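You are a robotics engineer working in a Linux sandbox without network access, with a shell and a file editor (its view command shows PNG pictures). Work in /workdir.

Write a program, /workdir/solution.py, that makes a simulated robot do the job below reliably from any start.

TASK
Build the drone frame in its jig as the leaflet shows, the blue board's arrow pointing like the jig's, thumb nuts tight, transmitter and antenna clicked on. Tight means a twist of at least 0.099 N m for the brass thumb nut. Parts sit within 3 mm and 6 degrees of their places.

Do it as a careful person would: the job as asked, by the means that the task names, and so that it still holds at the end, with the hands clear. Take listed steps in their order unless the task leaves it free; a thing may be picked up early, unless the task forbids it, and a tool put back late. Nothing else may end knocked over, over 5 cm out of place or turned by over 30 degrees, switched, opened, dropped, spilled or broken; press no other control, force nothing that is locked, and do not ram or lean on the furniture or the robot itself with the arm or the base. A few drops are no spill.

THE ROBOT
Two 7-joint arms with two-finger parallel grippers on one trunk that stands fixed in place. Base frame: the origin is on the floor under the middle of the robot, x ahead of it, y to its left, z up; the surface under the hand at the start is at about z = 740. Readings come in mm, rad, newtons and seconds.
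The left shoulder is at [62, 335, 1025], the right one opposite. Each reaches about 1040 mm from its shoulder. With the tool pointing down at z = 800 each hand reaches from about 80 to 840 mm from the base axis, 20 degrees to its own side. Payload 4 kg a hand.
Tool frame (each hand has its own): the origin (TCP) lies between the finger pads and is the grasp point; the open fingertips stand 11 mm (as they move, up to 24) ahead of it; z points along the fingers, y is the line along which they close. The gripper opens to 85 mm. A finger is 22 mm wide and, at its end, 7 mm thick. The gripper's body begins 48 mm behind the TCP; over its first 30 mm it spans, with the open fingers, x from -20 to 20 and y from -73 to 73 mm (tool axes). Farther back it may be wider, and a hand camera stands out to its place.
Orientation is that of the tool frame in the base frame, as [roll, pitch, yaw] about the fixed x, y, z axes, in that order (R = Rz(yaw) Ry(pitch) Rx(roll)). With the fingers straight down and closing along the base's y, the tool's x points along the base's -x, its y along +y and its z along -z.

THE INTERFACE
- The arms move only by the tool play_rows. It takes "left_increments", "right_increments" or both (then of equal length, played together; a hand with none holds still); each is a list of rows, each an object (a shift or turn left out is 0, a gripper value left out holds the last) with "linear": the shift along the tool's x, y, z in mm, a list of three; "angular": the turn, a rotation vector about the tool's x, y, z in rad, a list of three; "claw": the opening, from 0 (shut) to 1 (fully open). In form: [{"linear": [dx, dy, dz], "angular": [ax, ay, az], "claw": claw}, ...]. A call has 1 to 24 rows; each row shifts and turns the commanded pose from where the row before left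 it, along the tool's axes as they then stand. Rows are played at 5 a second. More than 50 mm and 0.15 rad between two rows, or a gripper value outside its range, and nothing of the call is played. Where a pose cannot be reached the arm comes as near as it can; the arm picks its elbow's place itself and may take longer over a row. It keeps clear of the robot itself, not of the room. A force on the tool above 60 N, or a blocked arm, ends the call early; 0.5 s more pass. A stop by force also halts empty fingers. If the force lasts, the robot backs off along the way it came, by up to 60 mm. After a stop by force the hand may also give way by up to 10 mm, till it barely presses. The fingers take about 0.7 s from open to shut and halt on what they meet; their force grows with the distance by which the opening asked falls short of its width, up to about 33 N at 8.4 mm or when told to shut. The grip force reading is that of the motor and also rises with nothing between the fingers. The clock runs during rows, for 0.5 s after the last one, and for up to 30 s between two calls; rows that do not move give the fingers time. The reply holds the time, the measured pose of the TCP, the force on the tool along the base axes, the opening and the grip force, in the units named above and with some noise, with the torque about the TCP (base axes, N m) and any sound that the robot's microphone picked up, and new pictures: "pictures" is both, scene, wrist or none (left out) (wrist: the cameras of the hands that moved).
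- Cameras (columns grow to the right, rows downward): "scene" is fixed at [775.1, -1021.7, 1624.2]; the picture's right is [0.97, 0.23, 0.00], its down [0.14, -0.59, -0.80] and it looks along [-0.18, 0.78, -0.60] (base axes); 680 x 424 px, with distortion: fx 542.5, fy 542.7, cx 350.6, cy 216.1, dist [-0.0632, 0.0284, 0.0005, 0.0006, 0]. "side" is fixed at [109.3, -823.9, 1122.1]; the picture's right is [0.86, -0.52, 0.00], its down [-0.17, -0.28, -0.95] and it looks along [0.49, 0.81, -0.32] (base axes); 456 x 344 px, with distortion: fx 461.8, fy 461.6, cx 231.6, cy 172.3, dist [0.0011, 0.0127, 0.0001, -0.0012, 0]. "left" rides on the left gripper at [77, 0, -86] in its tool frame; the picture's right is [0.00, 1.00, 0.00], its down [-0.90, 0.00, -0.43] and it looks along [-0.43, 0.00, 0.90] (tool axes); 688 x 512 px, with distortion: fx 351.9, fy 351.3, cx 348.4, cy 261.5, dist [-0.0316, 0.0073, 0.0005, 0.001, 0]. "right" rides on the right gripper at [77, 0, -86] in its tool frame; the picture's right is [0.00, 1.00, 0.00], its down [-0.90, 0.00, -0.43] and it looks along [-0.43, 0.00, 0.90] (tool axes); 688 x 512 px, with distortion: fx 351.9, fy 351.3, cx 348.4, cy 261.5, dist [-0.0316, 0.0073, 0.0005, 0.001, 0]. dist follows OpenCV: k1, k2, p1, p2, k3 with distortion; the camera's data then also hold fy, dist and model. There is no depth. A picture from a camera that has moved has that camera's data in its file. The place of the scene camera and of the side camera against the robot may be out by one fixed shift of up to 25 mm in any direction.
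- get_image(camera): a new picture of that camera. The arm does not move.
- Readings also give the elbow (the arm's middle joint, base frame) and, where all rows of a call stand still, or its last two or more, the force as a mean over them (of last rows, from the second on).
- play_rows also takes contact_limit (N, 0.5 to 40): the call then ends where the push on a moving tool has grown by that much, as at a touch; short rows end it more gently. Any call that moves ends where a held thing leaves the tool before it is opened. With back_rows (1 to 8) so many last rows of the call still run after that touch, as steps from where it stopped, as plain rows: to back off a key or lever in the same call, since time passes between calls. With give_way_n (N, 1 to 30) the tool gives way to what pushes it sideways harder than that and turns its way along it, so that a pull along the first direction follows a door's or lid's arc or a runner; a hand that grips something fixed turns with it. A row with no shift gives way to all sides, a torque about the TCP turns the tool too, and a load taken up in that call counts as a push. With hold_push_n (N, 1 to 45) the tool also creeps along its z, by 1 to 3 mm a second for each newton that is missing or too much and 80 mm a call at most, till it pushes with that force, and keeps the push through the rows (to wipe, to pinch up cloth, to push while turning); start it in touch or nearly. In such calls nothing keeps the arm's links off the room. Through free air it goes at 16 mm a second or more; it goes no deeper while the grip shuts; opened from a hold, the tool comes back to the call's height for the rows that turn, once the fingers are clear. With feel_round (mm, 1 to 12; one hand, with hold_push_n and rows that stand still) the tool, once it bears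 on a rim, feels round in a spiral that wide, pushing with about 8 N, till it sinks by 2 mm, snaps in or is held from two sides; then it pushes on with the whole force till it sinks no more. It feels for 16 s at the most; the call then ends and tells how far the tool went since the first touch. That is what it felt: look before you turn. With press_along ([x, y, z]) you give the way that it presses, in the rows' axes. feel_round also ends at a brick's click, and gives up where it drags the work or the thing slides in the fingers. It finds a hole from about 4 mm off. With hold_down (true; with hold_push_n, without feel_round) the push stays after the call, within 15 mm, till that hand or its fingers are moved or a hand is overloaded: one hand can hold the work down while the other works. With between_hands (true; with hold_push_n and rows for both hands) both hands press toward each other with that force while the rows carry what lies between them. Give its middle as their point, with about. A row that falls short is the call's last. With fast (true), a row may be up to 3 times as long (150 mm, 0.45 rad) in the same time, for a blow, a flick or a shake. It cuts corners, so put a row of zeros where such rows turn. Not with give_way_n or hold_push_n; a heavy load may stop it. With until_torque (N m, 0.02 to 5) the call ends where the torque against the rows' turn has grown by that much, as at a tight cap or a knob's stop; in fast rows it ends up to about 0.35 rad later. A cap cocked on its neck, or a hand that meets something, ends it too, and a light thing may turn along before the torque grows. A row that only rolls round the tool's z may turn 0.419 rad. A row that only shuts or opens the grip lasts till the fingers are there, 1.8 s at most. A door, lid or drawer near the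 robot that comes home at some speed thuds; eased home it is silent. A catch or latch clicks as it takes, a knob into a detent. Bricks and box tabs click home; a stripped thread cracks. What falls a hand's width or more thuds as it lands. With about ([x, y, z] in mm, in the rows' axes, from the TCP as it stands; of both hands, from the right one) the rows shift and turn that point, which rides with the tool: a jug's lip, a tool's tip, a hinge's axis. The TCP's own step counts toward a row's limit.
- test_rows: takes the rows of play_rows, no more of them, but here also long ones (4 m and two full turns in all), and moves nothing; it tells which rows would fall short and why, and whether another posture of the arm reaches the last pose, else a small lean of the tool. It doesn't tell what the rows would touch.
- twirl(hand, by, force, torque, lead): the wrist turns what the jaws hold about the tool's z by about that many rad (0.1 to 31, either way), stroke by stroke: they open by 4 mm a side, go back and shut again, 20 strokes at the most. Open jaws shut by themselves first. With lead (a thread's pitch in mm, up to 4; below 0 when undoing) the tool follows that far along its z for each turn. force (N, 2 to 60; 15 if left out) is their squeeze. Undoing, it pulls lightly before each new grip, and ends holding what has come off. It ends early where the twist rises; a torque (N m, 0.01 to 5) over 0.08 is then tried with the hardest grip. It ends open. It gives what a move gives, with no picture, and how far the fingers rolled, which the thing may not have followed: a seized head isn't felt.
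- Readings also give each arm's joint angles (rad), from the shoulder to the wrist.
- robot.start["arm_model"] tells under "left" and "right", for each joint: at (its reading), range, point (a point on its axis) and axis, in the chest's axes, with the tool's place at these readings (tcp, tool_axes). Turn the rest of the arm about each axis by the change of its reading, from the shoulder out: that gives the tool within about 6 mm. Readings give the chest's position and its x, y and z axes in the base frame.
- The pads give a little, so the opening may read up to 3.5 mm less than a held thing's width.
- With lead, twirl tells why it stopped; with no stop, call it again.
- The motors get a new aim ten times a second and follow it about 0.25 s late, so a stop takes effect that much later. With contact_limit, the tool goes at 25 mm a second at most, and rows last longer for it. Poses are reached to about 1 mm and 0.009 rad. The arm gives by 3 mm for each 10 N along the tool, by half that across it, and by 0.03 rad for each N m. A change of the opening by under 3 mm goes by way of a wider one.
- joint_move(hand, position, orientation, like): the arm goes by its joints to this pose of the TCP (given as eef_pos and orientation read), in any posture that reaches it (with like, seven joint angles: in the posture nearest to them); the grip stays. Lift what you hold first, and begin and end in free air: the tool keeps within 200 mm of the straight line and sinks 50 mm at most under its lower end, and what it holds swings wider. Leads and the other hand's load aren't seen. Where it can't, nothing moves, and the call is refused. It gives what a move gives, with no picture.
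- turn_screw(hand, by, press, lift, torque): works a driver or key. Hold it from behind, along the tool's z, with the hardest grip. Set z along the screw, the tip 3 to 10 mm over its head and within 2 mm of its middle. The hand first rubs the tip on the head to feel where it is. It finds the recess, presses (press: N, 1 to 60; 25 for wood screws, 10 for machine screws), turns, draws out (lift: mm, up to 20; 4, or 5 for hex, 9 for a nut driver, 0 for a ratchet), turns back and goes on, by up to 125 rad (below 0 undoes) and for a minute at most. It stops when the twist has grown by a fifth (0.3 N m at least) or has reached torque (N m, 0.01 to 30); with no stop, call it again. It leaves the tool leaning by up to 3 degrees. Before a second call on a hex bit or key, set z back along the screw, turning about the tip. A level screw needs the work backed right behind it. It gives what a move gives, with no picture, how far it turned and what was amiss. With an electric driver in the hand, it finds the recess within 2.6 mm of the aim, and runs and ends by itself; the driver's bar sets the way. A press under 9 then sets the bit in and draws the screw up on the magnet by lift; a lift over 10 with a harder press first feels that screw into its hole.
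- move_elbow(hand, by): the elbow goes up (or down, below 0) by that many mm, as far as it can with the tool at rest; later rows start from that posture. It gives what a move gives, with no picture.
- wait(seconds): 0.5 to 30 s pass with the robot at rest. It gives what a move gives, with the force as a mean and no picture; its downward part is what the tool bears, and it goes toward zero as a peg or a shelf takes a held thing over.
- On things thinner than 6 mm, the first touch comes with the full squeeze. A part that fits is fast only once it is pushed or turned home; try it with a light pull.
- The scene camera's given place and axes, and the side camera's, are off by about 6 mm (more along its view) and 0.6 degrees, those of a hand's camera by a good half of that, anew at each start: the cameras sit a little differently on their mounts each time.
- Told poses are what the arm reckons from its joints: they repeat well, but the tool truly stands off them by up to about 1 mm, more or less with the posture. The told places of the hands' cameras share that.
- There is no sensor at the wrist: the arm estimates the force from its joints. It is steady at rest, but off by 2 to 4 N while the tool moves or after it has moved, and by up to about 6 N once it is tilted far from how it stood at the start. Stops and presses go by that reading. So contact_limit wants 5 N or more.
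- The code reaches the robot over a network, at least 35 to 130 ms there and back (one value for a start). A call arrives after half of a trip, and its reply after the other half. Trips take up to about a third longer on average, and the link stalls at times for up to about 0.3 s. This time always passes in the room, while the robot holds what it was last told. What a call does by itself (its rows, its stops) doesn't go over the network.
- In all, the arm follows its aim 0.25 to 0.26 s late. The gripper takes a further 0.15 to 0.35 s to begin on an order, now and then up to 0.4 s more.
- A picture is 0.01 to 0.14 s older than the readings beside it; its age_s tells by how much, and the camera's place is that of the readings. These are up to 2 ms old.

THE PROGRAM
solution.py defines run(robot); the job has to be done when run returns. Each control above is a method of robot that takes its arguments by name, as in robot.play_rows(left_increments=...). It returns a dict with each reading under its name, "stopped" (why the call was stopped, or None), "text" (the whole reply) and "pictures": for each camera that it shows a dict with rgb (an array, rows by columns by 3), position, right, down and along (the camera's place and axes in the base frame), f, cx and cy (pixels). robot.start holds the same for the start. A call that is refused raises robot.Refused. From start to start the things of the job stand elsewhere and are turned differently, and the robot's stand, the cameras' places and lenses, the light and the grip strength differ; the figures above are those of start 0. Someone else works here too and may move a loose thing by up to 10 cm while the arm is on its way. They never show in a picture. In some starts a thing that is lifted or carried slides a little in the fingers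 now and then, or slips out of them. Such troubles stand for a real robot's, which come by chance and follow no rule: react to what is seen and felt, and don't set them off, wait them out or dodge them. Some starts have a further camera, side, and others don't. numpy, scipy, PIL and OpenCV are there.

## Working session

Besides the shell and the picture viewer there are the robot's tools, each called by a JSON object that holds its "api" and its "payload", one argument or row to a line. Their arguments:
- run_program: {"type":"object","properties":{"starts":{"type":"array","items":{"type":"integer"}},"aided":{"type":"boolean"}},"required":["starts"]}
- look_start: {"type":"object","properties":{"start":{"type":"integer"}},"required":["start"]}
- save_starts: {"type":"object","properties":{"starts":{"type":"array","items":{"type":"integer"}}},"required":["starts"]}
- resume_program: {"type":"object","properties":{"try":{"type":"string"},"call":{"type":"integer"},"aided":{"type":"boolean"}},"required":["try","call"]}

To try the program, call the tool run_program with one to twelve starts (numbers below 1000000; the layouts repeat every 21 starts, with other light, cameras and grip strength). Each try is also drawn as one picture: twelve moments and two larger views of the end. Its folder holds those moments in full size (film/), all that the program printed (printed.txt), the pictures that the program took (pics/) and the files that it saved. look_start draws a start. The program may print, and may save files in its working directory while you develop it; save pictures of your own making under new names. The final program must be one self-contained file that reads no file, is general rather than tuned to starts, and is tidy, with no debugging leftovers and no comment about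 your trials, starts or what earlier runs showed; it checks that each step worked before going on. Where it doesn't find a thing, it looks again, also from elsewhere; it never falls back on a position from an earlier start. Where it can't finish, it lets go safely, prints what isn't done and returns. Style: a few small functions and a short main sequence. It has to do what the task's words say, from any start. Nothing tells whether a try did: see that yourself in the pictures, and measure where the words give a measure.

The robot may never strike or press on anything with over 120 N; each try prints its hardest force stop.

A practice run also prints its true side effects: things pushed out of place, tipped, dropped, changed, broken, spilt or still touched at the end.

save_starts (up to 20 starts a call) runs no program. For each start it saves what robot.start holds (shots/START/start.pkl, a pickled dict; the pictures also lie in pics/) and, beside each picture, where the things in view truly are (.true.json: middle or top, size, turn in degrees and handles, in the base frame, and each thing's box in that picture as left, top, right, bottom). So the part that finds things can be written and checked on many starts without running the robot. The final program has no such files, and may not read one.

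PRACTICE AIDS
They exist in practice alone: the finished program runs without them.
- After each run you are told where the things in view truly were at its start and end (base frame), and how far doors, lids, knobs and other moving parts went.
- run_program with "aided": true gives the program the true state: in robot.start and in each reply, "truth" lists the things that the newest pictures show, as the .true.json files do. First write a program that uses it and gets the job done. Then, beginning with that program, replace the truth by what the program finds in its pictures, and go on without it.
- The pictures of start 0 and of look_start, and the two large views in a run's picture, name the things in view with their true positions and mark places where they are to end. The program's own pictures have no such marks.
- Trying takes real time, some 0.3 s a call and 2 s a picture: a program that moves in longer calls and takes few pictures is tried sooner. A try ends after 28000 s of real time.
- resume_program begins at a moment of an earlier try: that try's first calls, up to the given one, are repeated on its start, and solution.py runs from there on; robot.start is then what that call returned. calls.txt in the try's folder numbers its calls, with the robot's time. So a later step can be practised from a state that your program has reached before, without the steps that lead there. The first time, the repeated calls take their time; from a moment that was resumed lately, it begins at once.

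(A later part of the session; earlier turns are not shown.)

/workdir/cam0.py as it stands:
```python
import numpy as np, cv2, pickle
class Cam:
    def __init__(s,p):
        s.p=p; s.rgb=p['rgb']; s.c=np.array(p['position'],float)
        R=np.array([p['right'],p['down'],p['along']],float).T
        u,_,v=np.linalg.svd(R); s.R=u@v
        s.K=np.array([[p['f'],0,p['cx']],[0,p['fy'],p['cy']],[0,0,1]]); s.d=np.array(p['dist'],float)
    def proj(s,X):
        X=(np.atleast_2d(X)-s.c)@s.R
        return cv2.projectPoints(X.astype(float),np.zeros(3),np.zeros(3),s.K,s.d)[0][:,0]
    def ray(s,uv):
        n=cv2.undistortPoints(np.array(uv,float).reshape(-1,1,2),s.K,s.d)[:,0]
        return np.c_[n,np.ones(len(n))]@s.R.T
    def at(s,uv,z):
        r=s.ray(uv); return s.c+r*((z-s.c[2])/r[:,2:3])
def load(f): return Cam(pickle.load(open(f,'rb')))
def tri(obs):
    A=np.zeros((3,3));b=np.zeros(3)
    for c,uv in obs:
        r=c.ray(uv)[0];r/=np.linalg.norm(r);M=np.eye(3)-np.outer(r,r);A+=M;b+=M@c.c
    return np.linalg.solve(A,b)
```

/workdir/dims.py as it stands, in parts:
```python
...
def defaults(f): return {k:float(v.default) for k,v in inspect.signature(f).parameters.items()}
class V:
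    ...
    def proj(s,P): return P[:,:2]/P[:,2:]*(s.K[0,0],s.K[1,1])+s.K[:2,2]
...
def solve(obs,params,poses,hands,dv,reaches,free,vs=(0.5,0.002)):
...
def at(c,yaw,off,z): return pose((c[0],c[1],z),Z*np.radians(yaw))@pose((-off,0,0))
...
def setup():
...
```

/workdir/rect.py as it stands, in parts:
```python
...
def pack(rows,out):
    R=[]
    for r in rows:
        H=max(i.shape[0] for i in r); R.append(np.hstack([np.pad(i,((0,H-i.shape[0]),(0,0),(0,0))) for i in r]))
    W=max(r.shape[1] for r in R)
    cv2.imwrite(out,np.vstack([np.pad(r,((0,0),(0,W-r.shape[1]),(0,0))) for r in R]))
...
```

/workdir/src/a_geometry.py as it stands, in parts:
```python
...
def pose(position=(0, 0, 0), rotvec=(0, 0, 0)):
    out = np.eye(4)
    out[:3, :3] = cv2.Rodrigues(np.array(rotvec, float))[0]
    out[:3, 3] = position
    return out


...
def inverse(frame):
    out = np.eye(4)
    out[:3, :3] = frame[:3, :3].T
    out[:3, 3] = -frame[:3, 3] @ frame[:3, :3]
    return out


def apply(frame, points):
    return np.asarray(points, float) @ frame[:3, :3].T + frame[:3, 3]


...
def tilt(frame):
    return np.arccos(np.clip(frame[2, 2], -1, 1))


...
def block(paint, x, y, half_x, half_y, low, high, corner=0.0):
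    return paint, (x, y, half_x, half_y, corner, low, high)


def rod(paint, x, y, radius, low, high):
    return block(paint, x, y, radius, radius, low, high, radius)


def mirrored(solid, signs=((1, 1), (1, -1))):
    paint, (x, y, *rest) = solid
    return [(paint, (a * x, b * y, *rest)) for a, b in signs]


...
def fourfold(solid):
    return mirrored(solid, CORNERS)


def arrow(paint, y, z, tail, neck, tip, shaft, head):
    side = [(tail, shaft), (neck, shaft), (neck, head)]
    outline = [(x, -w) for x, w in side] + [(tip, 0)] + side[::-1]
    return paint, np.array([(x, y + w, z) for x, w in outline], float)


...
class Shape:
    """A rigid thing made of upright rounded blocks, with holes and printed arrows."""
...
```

View /workdir/view/a.png

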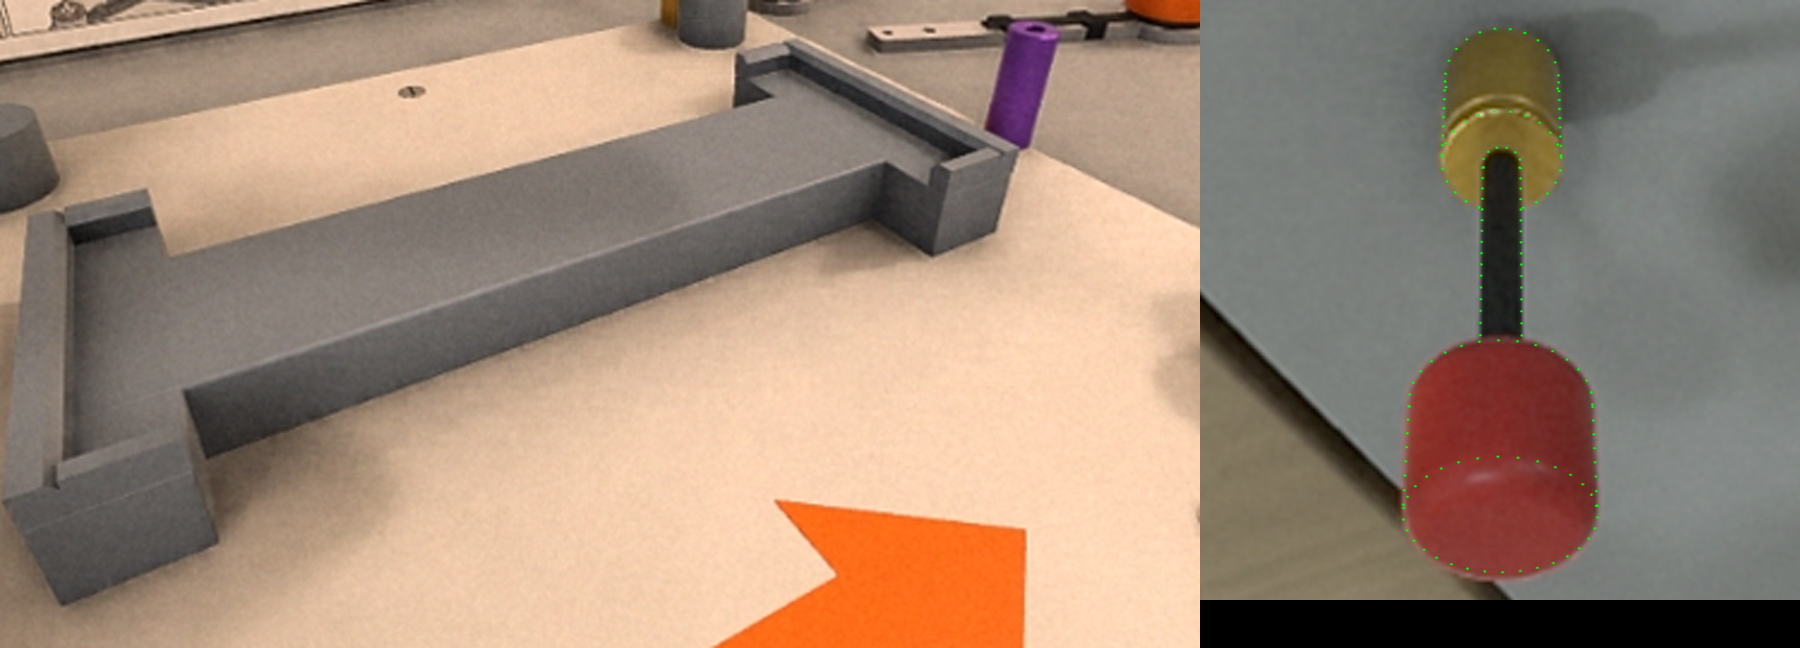

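```bash
cd /workdir; df -h . | tail -1; export OMP_NUM_THREADS=1 OPENBLAS_NUM_THREADS=1; cat > dims3.py <<'E'
import dims
from dims import *
def M_jig(hx=125.1,hy=112.7,r=12,t=9,px=99,py=88.8,pr=10.9,pz=26.5,by=17.9,bz=23.1,ix=80.5,ox=86.6,iy=29.5,oy=34.2,ex=67.3,wz=28,lz=29.7,ay=-85.3,tail=-30,neck=3,tip=30,shaft=7.2,head=20.4,neck2=107.9,tip2=121.5,shaft2=3.6,head2=10.3):
    two=((1,1),(-1,1))
    return Shape([block('l',0,0,hx,hy,0,t,r),block('g',0,0,ex+1,by,t,bz)]+mirrored(block('g',(ex+ox-1)/2,0,(ox-1-ex)/2,oy-1,t,bz),two)
      +mirrored(block('g',(ix+ox-.2)/2,0,(ox-.2-ix)/2,oy-.2,t,wz),two)+mirrored(block('g',ox-.15,0,.15,oy,t,lz),two)
      +fourfold(block('g',(ex+ox-1)/2,(iy+oy-.2)/2,(ox-1-ex)/2,(oy-.2-iy)/2,t,wz))+fourfold(block('g',(ex+ox-.2)/2,oy-.15,(ox-.2-ex)/2,.15,t,lz))+fourfold(rod('g',px,py,pr,t,pz)),[arrow('o',ay,t,tail,neck,tip,shaft,head),arrow('o',0,t,92,neck2,tip2,shaft2,head2)],step=3)
dims.M_jig=M_jig
obs,_=setup()
params,poses,hands,dv=pickle.load(open('dims1.pkl','rb'))
params['jig']=defaults(M_jig); poses['jig2'][2,3]+=6
for m in('middle','top','red'): params[m]=defaults(getattr(dims,'M_'+m))
params['middle'].update(t=2,px=-66);params['top'].update(t=2,gz=3)
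hands['L6'][2]=8
from cam0 import load
c=load(B+'jig4.pkl'); a=c.at([(599-777/2.4,329-500/2.4)],749)[0]; print(a)
j6=[(V(f'{B}jig{i}.pkl'),'jig6','jig','L6') for i in range(5)]
best=None
for dx in(-8,0,8):
  for dy in (-8,0,8):
    P={'jig6':at((a[0]+65+dx,a[1]+3+dy),-90,0,740)}
    st=solve(j6[1:3],params,P,dict(hands),{},[(20,0)]*2+[(10,0)]*3,{},vs=(0.02,0.0001))
    sc=np.mean(st['jig6'])
    if best is None or sc<best[0]: best=(sc,P['jig6'])
poses['jig6']=best[1]; obs=[o for o in obs if o[2] in('jig','middle','top','red')]+j6; dv={}
solve(obs,params,poses,hands,dv,[(8,0)]*3,{},vs=(0.05,0.0002))
fixed=dict(middle=['sx','sy','t'],top=['sx','sy','t'],red=['s','t'],jig=['t'])
free={m:[k for k in params[m] if k not in fixed.get(m,[])] for m in fixed}
st=solve(obs,params,poses,hands,dv,[(4,1)]*5+[(2.5,1)]*8,free,vs=(0.1,0.0003))
print({k:np.round(v,2).tolist() for k,v in st.items()}); print({k:np.round(v,4).tolist() for k,v in hands.items()})
for m in fixed: print(m,{k:round(float(v),2) for k,v in params[m].items()})
for o in ('middle','top','red','jig2','jig6'): print(o,np.round(poses[o][:3,3],1),np.round(np.degrees(tilt(poses[o])),2), np.degrees(np.arctan2(poses[o][1,0],poses[o][0,0])))
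pickle.dump((params,poses,hands,dv),open('dims2.pkl','wb'))
# fingers overlay
from rect import pack
ims=[]
for f,h,g in (('runs/005_start2/claw1.0.pkl','R2',85),('runs/005_start2/claw0.25.pkl','R2',21.25),(B+'jig2.pkl','L6',85)):
    v=V(f); p,R=pickle.load(open(f,'rb'))['pose']; T=np.eye(4);T[:3,:3]=R;T[:3,3]=p
    C=inverse(v.T@pose(hands[h][:3],hands[h][3:]))@T; print(np.round(inverse(C)[:3,3],2),np.round((inverse(T)@v.T)[:3],4).tolist())
    im=cv2.resize((255*(v.rgb/255.)**.5).astype(np.uint8)[...,::-1],None,fx=2.5,fy=2.5,interpolation=cv2.INTER_CUBIC)
    t=11.1+np.sqrt(57.5**2-(g/2-5.7)**2)-44
    for (hx,y0,y1,z0,z1),col in (((11,0,7.3,-37.5,0),(0,255,0)),((7.5,7,13,-38,-6.5),(0,255,255)),((14,1,20,-44,-37),(255,0,255)),((14,1,32,-56,-44),(0,0,255))):
      for sg in(1,-1):
        P=np.array([(x,sg*(g/2+y),t+z) for x in(-hx,hx) for y in(y0,y1) for z in(z0,z1)]); uv=(v.proj(apply(C,P))+.5)*2.5-.5
        for i in range(8):
            for k in(1,2,4):
                if i&k==0: cv2.line(im,tuple(np.int32(uv[i]*16)),tuple(np.int32(uv[i|k]*16)),col,1,cv2.LINE_AA,4)
    ims.append([im[720:]])
pack(ims,'view/a.png')
E
time python3 dims3.py
```

```text
/dev/vda        252G  1.7G   80G   3% /
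[571.6396503  -52.21008662 749.        ]
{'middle': [0.1, 0.09, 0.1, 0.11, 0.12], 'top': [0.13, 0.1, 0.14, 0.15], 'red': [0.08, 0.14, 0.1, 0.14, 0.15], 'jig2': [0.12, 0.16, 0.16, 0.17, 0.2], 'jig6': [0.62, 0.48, 0.54, 0.51, 0.72]}
{'L2': [0.886, 3.0958, -4.1036, -0.0012, -0.0047, -0.0044], 'R2': [-2.5249, 0.3145, 2.0275, 0.002, 0.0039, 0.0015], 'L6': [-2.3173, -1.5939, 8.0643, -0.003, 0.0023, -0.0017]}
middle {'hx': 79.1, 'hy': 28.09, 'r': 5.42, 't': 2.0, 'sx': 42.0, 'sy': 21.0, 'sr': 2.1, 'bx': 15.28, 'by': 15.27, 'br': 1.95, 'bz': 21.21, 'px': -66.04, 'py': 10.0, 'pr': 1.44, 'pz': 8.09}
top {'hx': 52.11, 'hy': 28.1, 'r': 5.44, 't': 2.0, 'sx': 42.0, 'sy': 21.0, 'sr': 2.12, 'gx': 26.07, 'gy': 18.15, 'gz': 2.96}
red {'h': 20.61, 'r': 4.35, 't': 6.5, 's': 15.25, 'sr': 2.01, 'k': 20.46, 'k0': 0.75, 'k1': 3.74}
jig {'hx': 125.37, 'hy': 112.92, 'r': 10.54, 't': 9.0, 'px': 99.08, 'py': 88.85, 'pr': 10.9, 'pz': 26.65, 'by': 17.85, 'bz': 23.53, 'ix': 80.75, 'ox': 86.57, 'iy': 29.72, 'oy': 34.22, 'ex': 67.4, 'wz': 28.52, 'lz': 30.04, 'ay': -85.42, 'tail': -30.24, 'neck': 2.92, 'tip': 29.97, 'shaft': 7.28, 'head': 20.62, 'neck2': 108.1, 'tip2': 121.74, 'shaft2': 3.59, 'head2': 10.44}
middle [545.9 166.4 753.4] 0.17 102.47401377370635
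top [672.1 144.6 753.5] 0.13 -89.53791051341894
red [548.7 312.5 752.1] 0.07 -91.21997558172312
jig2 [637.6  99.6 739.7] 0.03 -89.98048802902677
jig6 [638.7 -50.  744.9] 2.3 -89.98110683932703
[ 75.7   -3.23 -84.22] [[-0.0017, -0.9027, -0.4302, 76.8556], [1.0, -0.001, -0.0019, -0.7002], [0.0013, -0.4302, 0.9027, -85.9102]]
[ 75.7   -3.23 -84.22] [[-0.0018, -0.9028, -0.4302, 76.8556], [1.0, -0.001, -0.002, -0.7002], [0.0013, -0.4302, 0.9028, -85.9102]]
[ 75.5   -2.38 -78.39] [[-0.0001, -0.9026, -0.4304, 77.5296], [1.0, -0.0008, 0.0014, -0.0789], [-0.0016, -0.4304, 0.9026, -86.3561]]
real	0m15.583s
user	0m15.331s
sys	0m0.455s
```

View /workdir/view/a.png

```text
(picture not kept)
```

```bash
cd /workdir; ls; cat src/a_geometry.py
```

```text
cam0.py
crop.py
dims.py
dims0.pkl
dims1.pkl
dims2.pkl
dims2.py
dims3.py
griprect.py
lib0.py
mont.py
pics
rect.py
runs
sheet.py
shots
solution.py
src
start0
truth.py
view
"""Builds the drone frame in its jig, step by step as the leaflet shows.

Every part has a small solid model. Parts are found by their colours in the hand cameras' pictures and
located by fitting the model's edges. Poses are 4 x 4 matrices; lengths are in mm, angles in rad.
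"""
from itertools import product

import cv2
import numpy as np
from scipy.spatial.transform import Rotation

X, Y, Z = np.eye(3)


class Failed(Exception):
    """A step did not work."""


# ---------------------------------------------------------------- poses

def pose(position=(0, 0, 0), rotvec=(0, 0, 0)):
    out = np.eye(4)
    out[:3, :3] = cv2.Rodrigues(np.array(rotvec, float))[0]
    out[:3, 3] = position
    return out


def turn(rotvec):
    return pose(rotvec=rotvec)


def inverse(frame):
    out = np.eye(4)
    out[:3, :3] = frame[:3, :3].T
    out[:3, 3] = -frame[:3, 3] @ frame[:3, :3]
    return out


def apply(frame, points):
    return np.asarray(points, float) @ frame[:3, :3].T + frame[:3, 3]


def nudged(frame, step):
    """The frame shifted by step[:3] and turned by step[3:] about its own origin."""
    out = turn(step[3:]) @ frame
    out[:3, 3] = frame[:3, 3] + step[:3]
    return out


def difference(goal, frame):
    """The step that nudges frame onto goal."""
    spin = Rotation.from_matrix(goal[:3, :3] @ frame[:3, :3].T).as_rotvec()
    return np.r_[goal[:3, 3] - frame[:3, 3], spin]


def norm(vectors):
    return np.linalg.norm(vectors, axis=-1)


def unit(vectors):
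    return vectors / (norm(vectors)[..., None] + 1e-9)


def wrapped(angle):
    return (angle + np.pi) % (2 * np.pi) - np.pi


def swing(start, end):
    """The shortest turn from one direction to another."""
    return unit(np.cross(start, end)) * np.arccos(np.clip(start @ end, -1, 1))


def tilt(frame):
    return np.arccos(np.clip(frame[2, 2], -1, 1))


# ---------------------------------------------------------------- solid models

def block(paint, x, y, half_x, half_y, low, high, corner=0.0):
    return paint, (x, y, half_x, half_y, corner, low, high)


def rod(paint, x, y, radius, low, high):
    return block(paint, x, y, radius, radius, low, high, radius)


def mirrored(solid, signs=((1, 1), (1, -1))):
    paint, (x, y, *rest) = solid
    return [(paint, (a * x, b * y, *rest)) for a, b in signs]


CORNERS = np.array([(1, 1), (-1, 1), (-1, -1), (1, -1)])


def fourfold(solid):
    return mirrored(solid, CORNERS)


def arrow(paint, y, z, tail, neck, tip, shaft, head):
    side = [(tail, shaft), (neck, shaft), (neck, head)]
    outline = [(x, -w) for x, w in side] + [(tip, 0)] + side[::-1]
    return paint, np.array([(x, y + w, z) for x, w in outline], float)


def spread(length, step, least=0):
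    """Evenly spaced fractions of a length."""
    count = max(least, int(length / step + 0.63))
    return (np.arange(count) + 0.5) / max(count, 1)


def outline(solid, step):
    """Points round a solid's ground plan, and their outward normals."""
    x, y, half_x, half_y, corner = solid[:5]
    hubs = (x, y) + CORNERS * (half_x - corner, half_y - corner)
    points, normals = [], []
    for k in range(4):
        arc = (k + spread(corner * np.pi / 2, step, 3 * (corner > 1))) * np.pi / 2
        along = spread(norm(hubs[k] - hubs[k - 1]), step)[:, None]
        angles = np.r_[np.full(len(along), k * np.pi / 2), arc]
        normals.append(np.c_[np.cos(angles), np.sin(angles)])
        centres = np.r_[hubs[k - 1] + along * (hubs[k] - hubs[k - 1]), np.tile(hubs[k], (len(arc), 1))]
        points.append(centres + corner * normals[-1])
    return np.vstack(points), np.vstack(normals)


def plan_distance(solids, x, y):
    """Signed distance from the solids' ground plans."""
    dx = np.abs(x - solids[:, 0]) - solids[:, 2] + solids[:, 4]
    dy = np.abs(y - solids[:, 1]) - solids[:, 3] + solids[:, 4]
    return np.hypot(np.maximum(dx, 0), np.maximum(dy, 0)) + np.minimum(np.maximum(dx, dy), 0) - solids[:, 4]


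def distance(solids, points):
    """Signed distance of each point from the nearest solid."""
    flat = plan_distance(solids, points[:, :1], points[:, 1:2])
    up = np.maximum(solids[:, 5] - points[:, 2:], points[:, 2:] - solids[:, 6])
    return (np.hypot(np.maximum(flat, 0), np.maximum(up, 0)) + np.minimum(np.maximum(flat, up), 0)).min(1)


def hidden(solids, points, eye):
    """Tells for each point whether a solid lies between it and the eye."""
    rays = eye - points + 1e-9
    low = np.c_[solids[:, :2] - solids[:, 2:4], solids[:, 5]]
    high = np.c_[solids[:, :2] + solids[:, 2:4], solids[:, 6]]
    enter, leave = 0.0, 1.0
    for k in range(3):
        a, b = ((side[:, k] - points[:, k, None]) / rays[:, k, None] for side in (low, high))
        enter, leave = np.maximum(enter, np.minimum(a, b)), np.minimum(leave, np.maximum(a, b))
    i, j = np.nonzero(enter < leave)
    start, ray = points[i, :2], rays[i, :2]
    nearest = ((solids[j, :2] - start) * ray).sum(1) / (ray * ray).sum(1)
    out = np.zeros(len(points), bool)
    for t in (np.clip(nearest, enter[i, j], leave[i, j]), (enter[i, j] + leave[i, j]) / 2):
        out[i[plan_distance(solids[j], *(start + t[:, None] * ray).T) < 0]] = True
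    return out


class Shape:
    """A rigid thing made of upright rounded blocks, with holes and printed arrows."""

    def __init__(self, pieces, arrows=(), step=2.0):
        self.pieces, self.arrows = pieces, arrows
        self.solids = np.array([solid for paint, solid in pieces if paint != "hole"], float)
        rims = [self.rim(paint, solid, top, step) for paint, solid in pieces if paint for top in (1, 0)]
        self.rims = np.vstack(rims + [self.printed(corners, step) for _, corners in arrows])
        self.flanks = np.array([(*(s[:2] + signs * (s[2:4] - s[4])), s[5] + f * (s[6] - s[5]), s[4], *signs)
                                for s in (np.array(solid) for paint, solid in pieces if paint not in (None, "hole"))
                                for signs in CORNERS for f in spread(s[6] - s[5], step, 1)] * 2)
        self.skin = np.vstack([np.c_[ring, np.full(len(ring), z)] for s in self.solids
                               for ring in [outline(s, 5)[0]]
                               for z in np.linspace(s[5], s[6], 2 + int((s[6] - s[5]) / 5))])
        self.middle = (self.skin.min(0) + self.skin.max(0)) / 2
        self.radius = norm(self.skin - self.middle).max()
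        self.height = self.solids[:, 6].max()

    def rim(self, paint, solid, top, step):
        """Rows of point, tangent, way out of the material and weight along an upper or lower edge."""
        ring, normals = outline(solid, step)
        ones, up = np.ones(len(ring)), 2 * top - 1
        points = np.c_[ring, solid[5 + top] * ones]
        out = np.c_[-normals if paint == "hole" else normals, up * ones]
        rows = np.c_[points, -normals[:, 1], normals[:, 0], 0 * ones, out, ones * (2 if paint == "hole" else 1)]
        if paint == "hole":
            return rows
        rows[distance(self.solids, points + out * 0.1) < 0, 8] *= -1
        return rows[distance(self.solids, points + out * (0.1, 0.1, -0.1)) > 0]

    @staticmethod
    def printed(corners, step):
        return np.array([(*(a + f * (b - a)), *unit(b - a), *Z, 1) for a, b in zip(corners, np.roll(corners, 1, 0))
                         for f in spread(norm(b - a), step * 0.7)])

    def edges(self, eye):
        """The rims, and the upright outlines as they are seen from eye; those not there have no weight."""
        hubs, radius, signs = self.flanks[:, :3], self.flanks[:, 3], self.flanks[:, 4:]
        to_eye = eye[:2] - hubs[:, :2]
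        side = np.repeat((1, -1), len(hubs) // 2)
        angle = np.arctan2(to_eye[:, 1], to_eye[:, 0]) + side * np.arccos(np.minimum(radius / norm(to_eye), 1))
        out = np.c_[np.cos(angle), np.sin(angle), 0 * angle]
        steep = np.minimum(1.4 * norm(to_eye) / norm(eye - hubs), 1)
        weight = (out[:, :2] * signs >= 0).all(1) * (norm(to_eye) > radius + 5) * steep
        flanks = np.c_[hubs + radius[:, None] * out, np.tile(Z, (len(hubs), 1)), out, weight]
        return np.vstack([self.rims, flanks])
```

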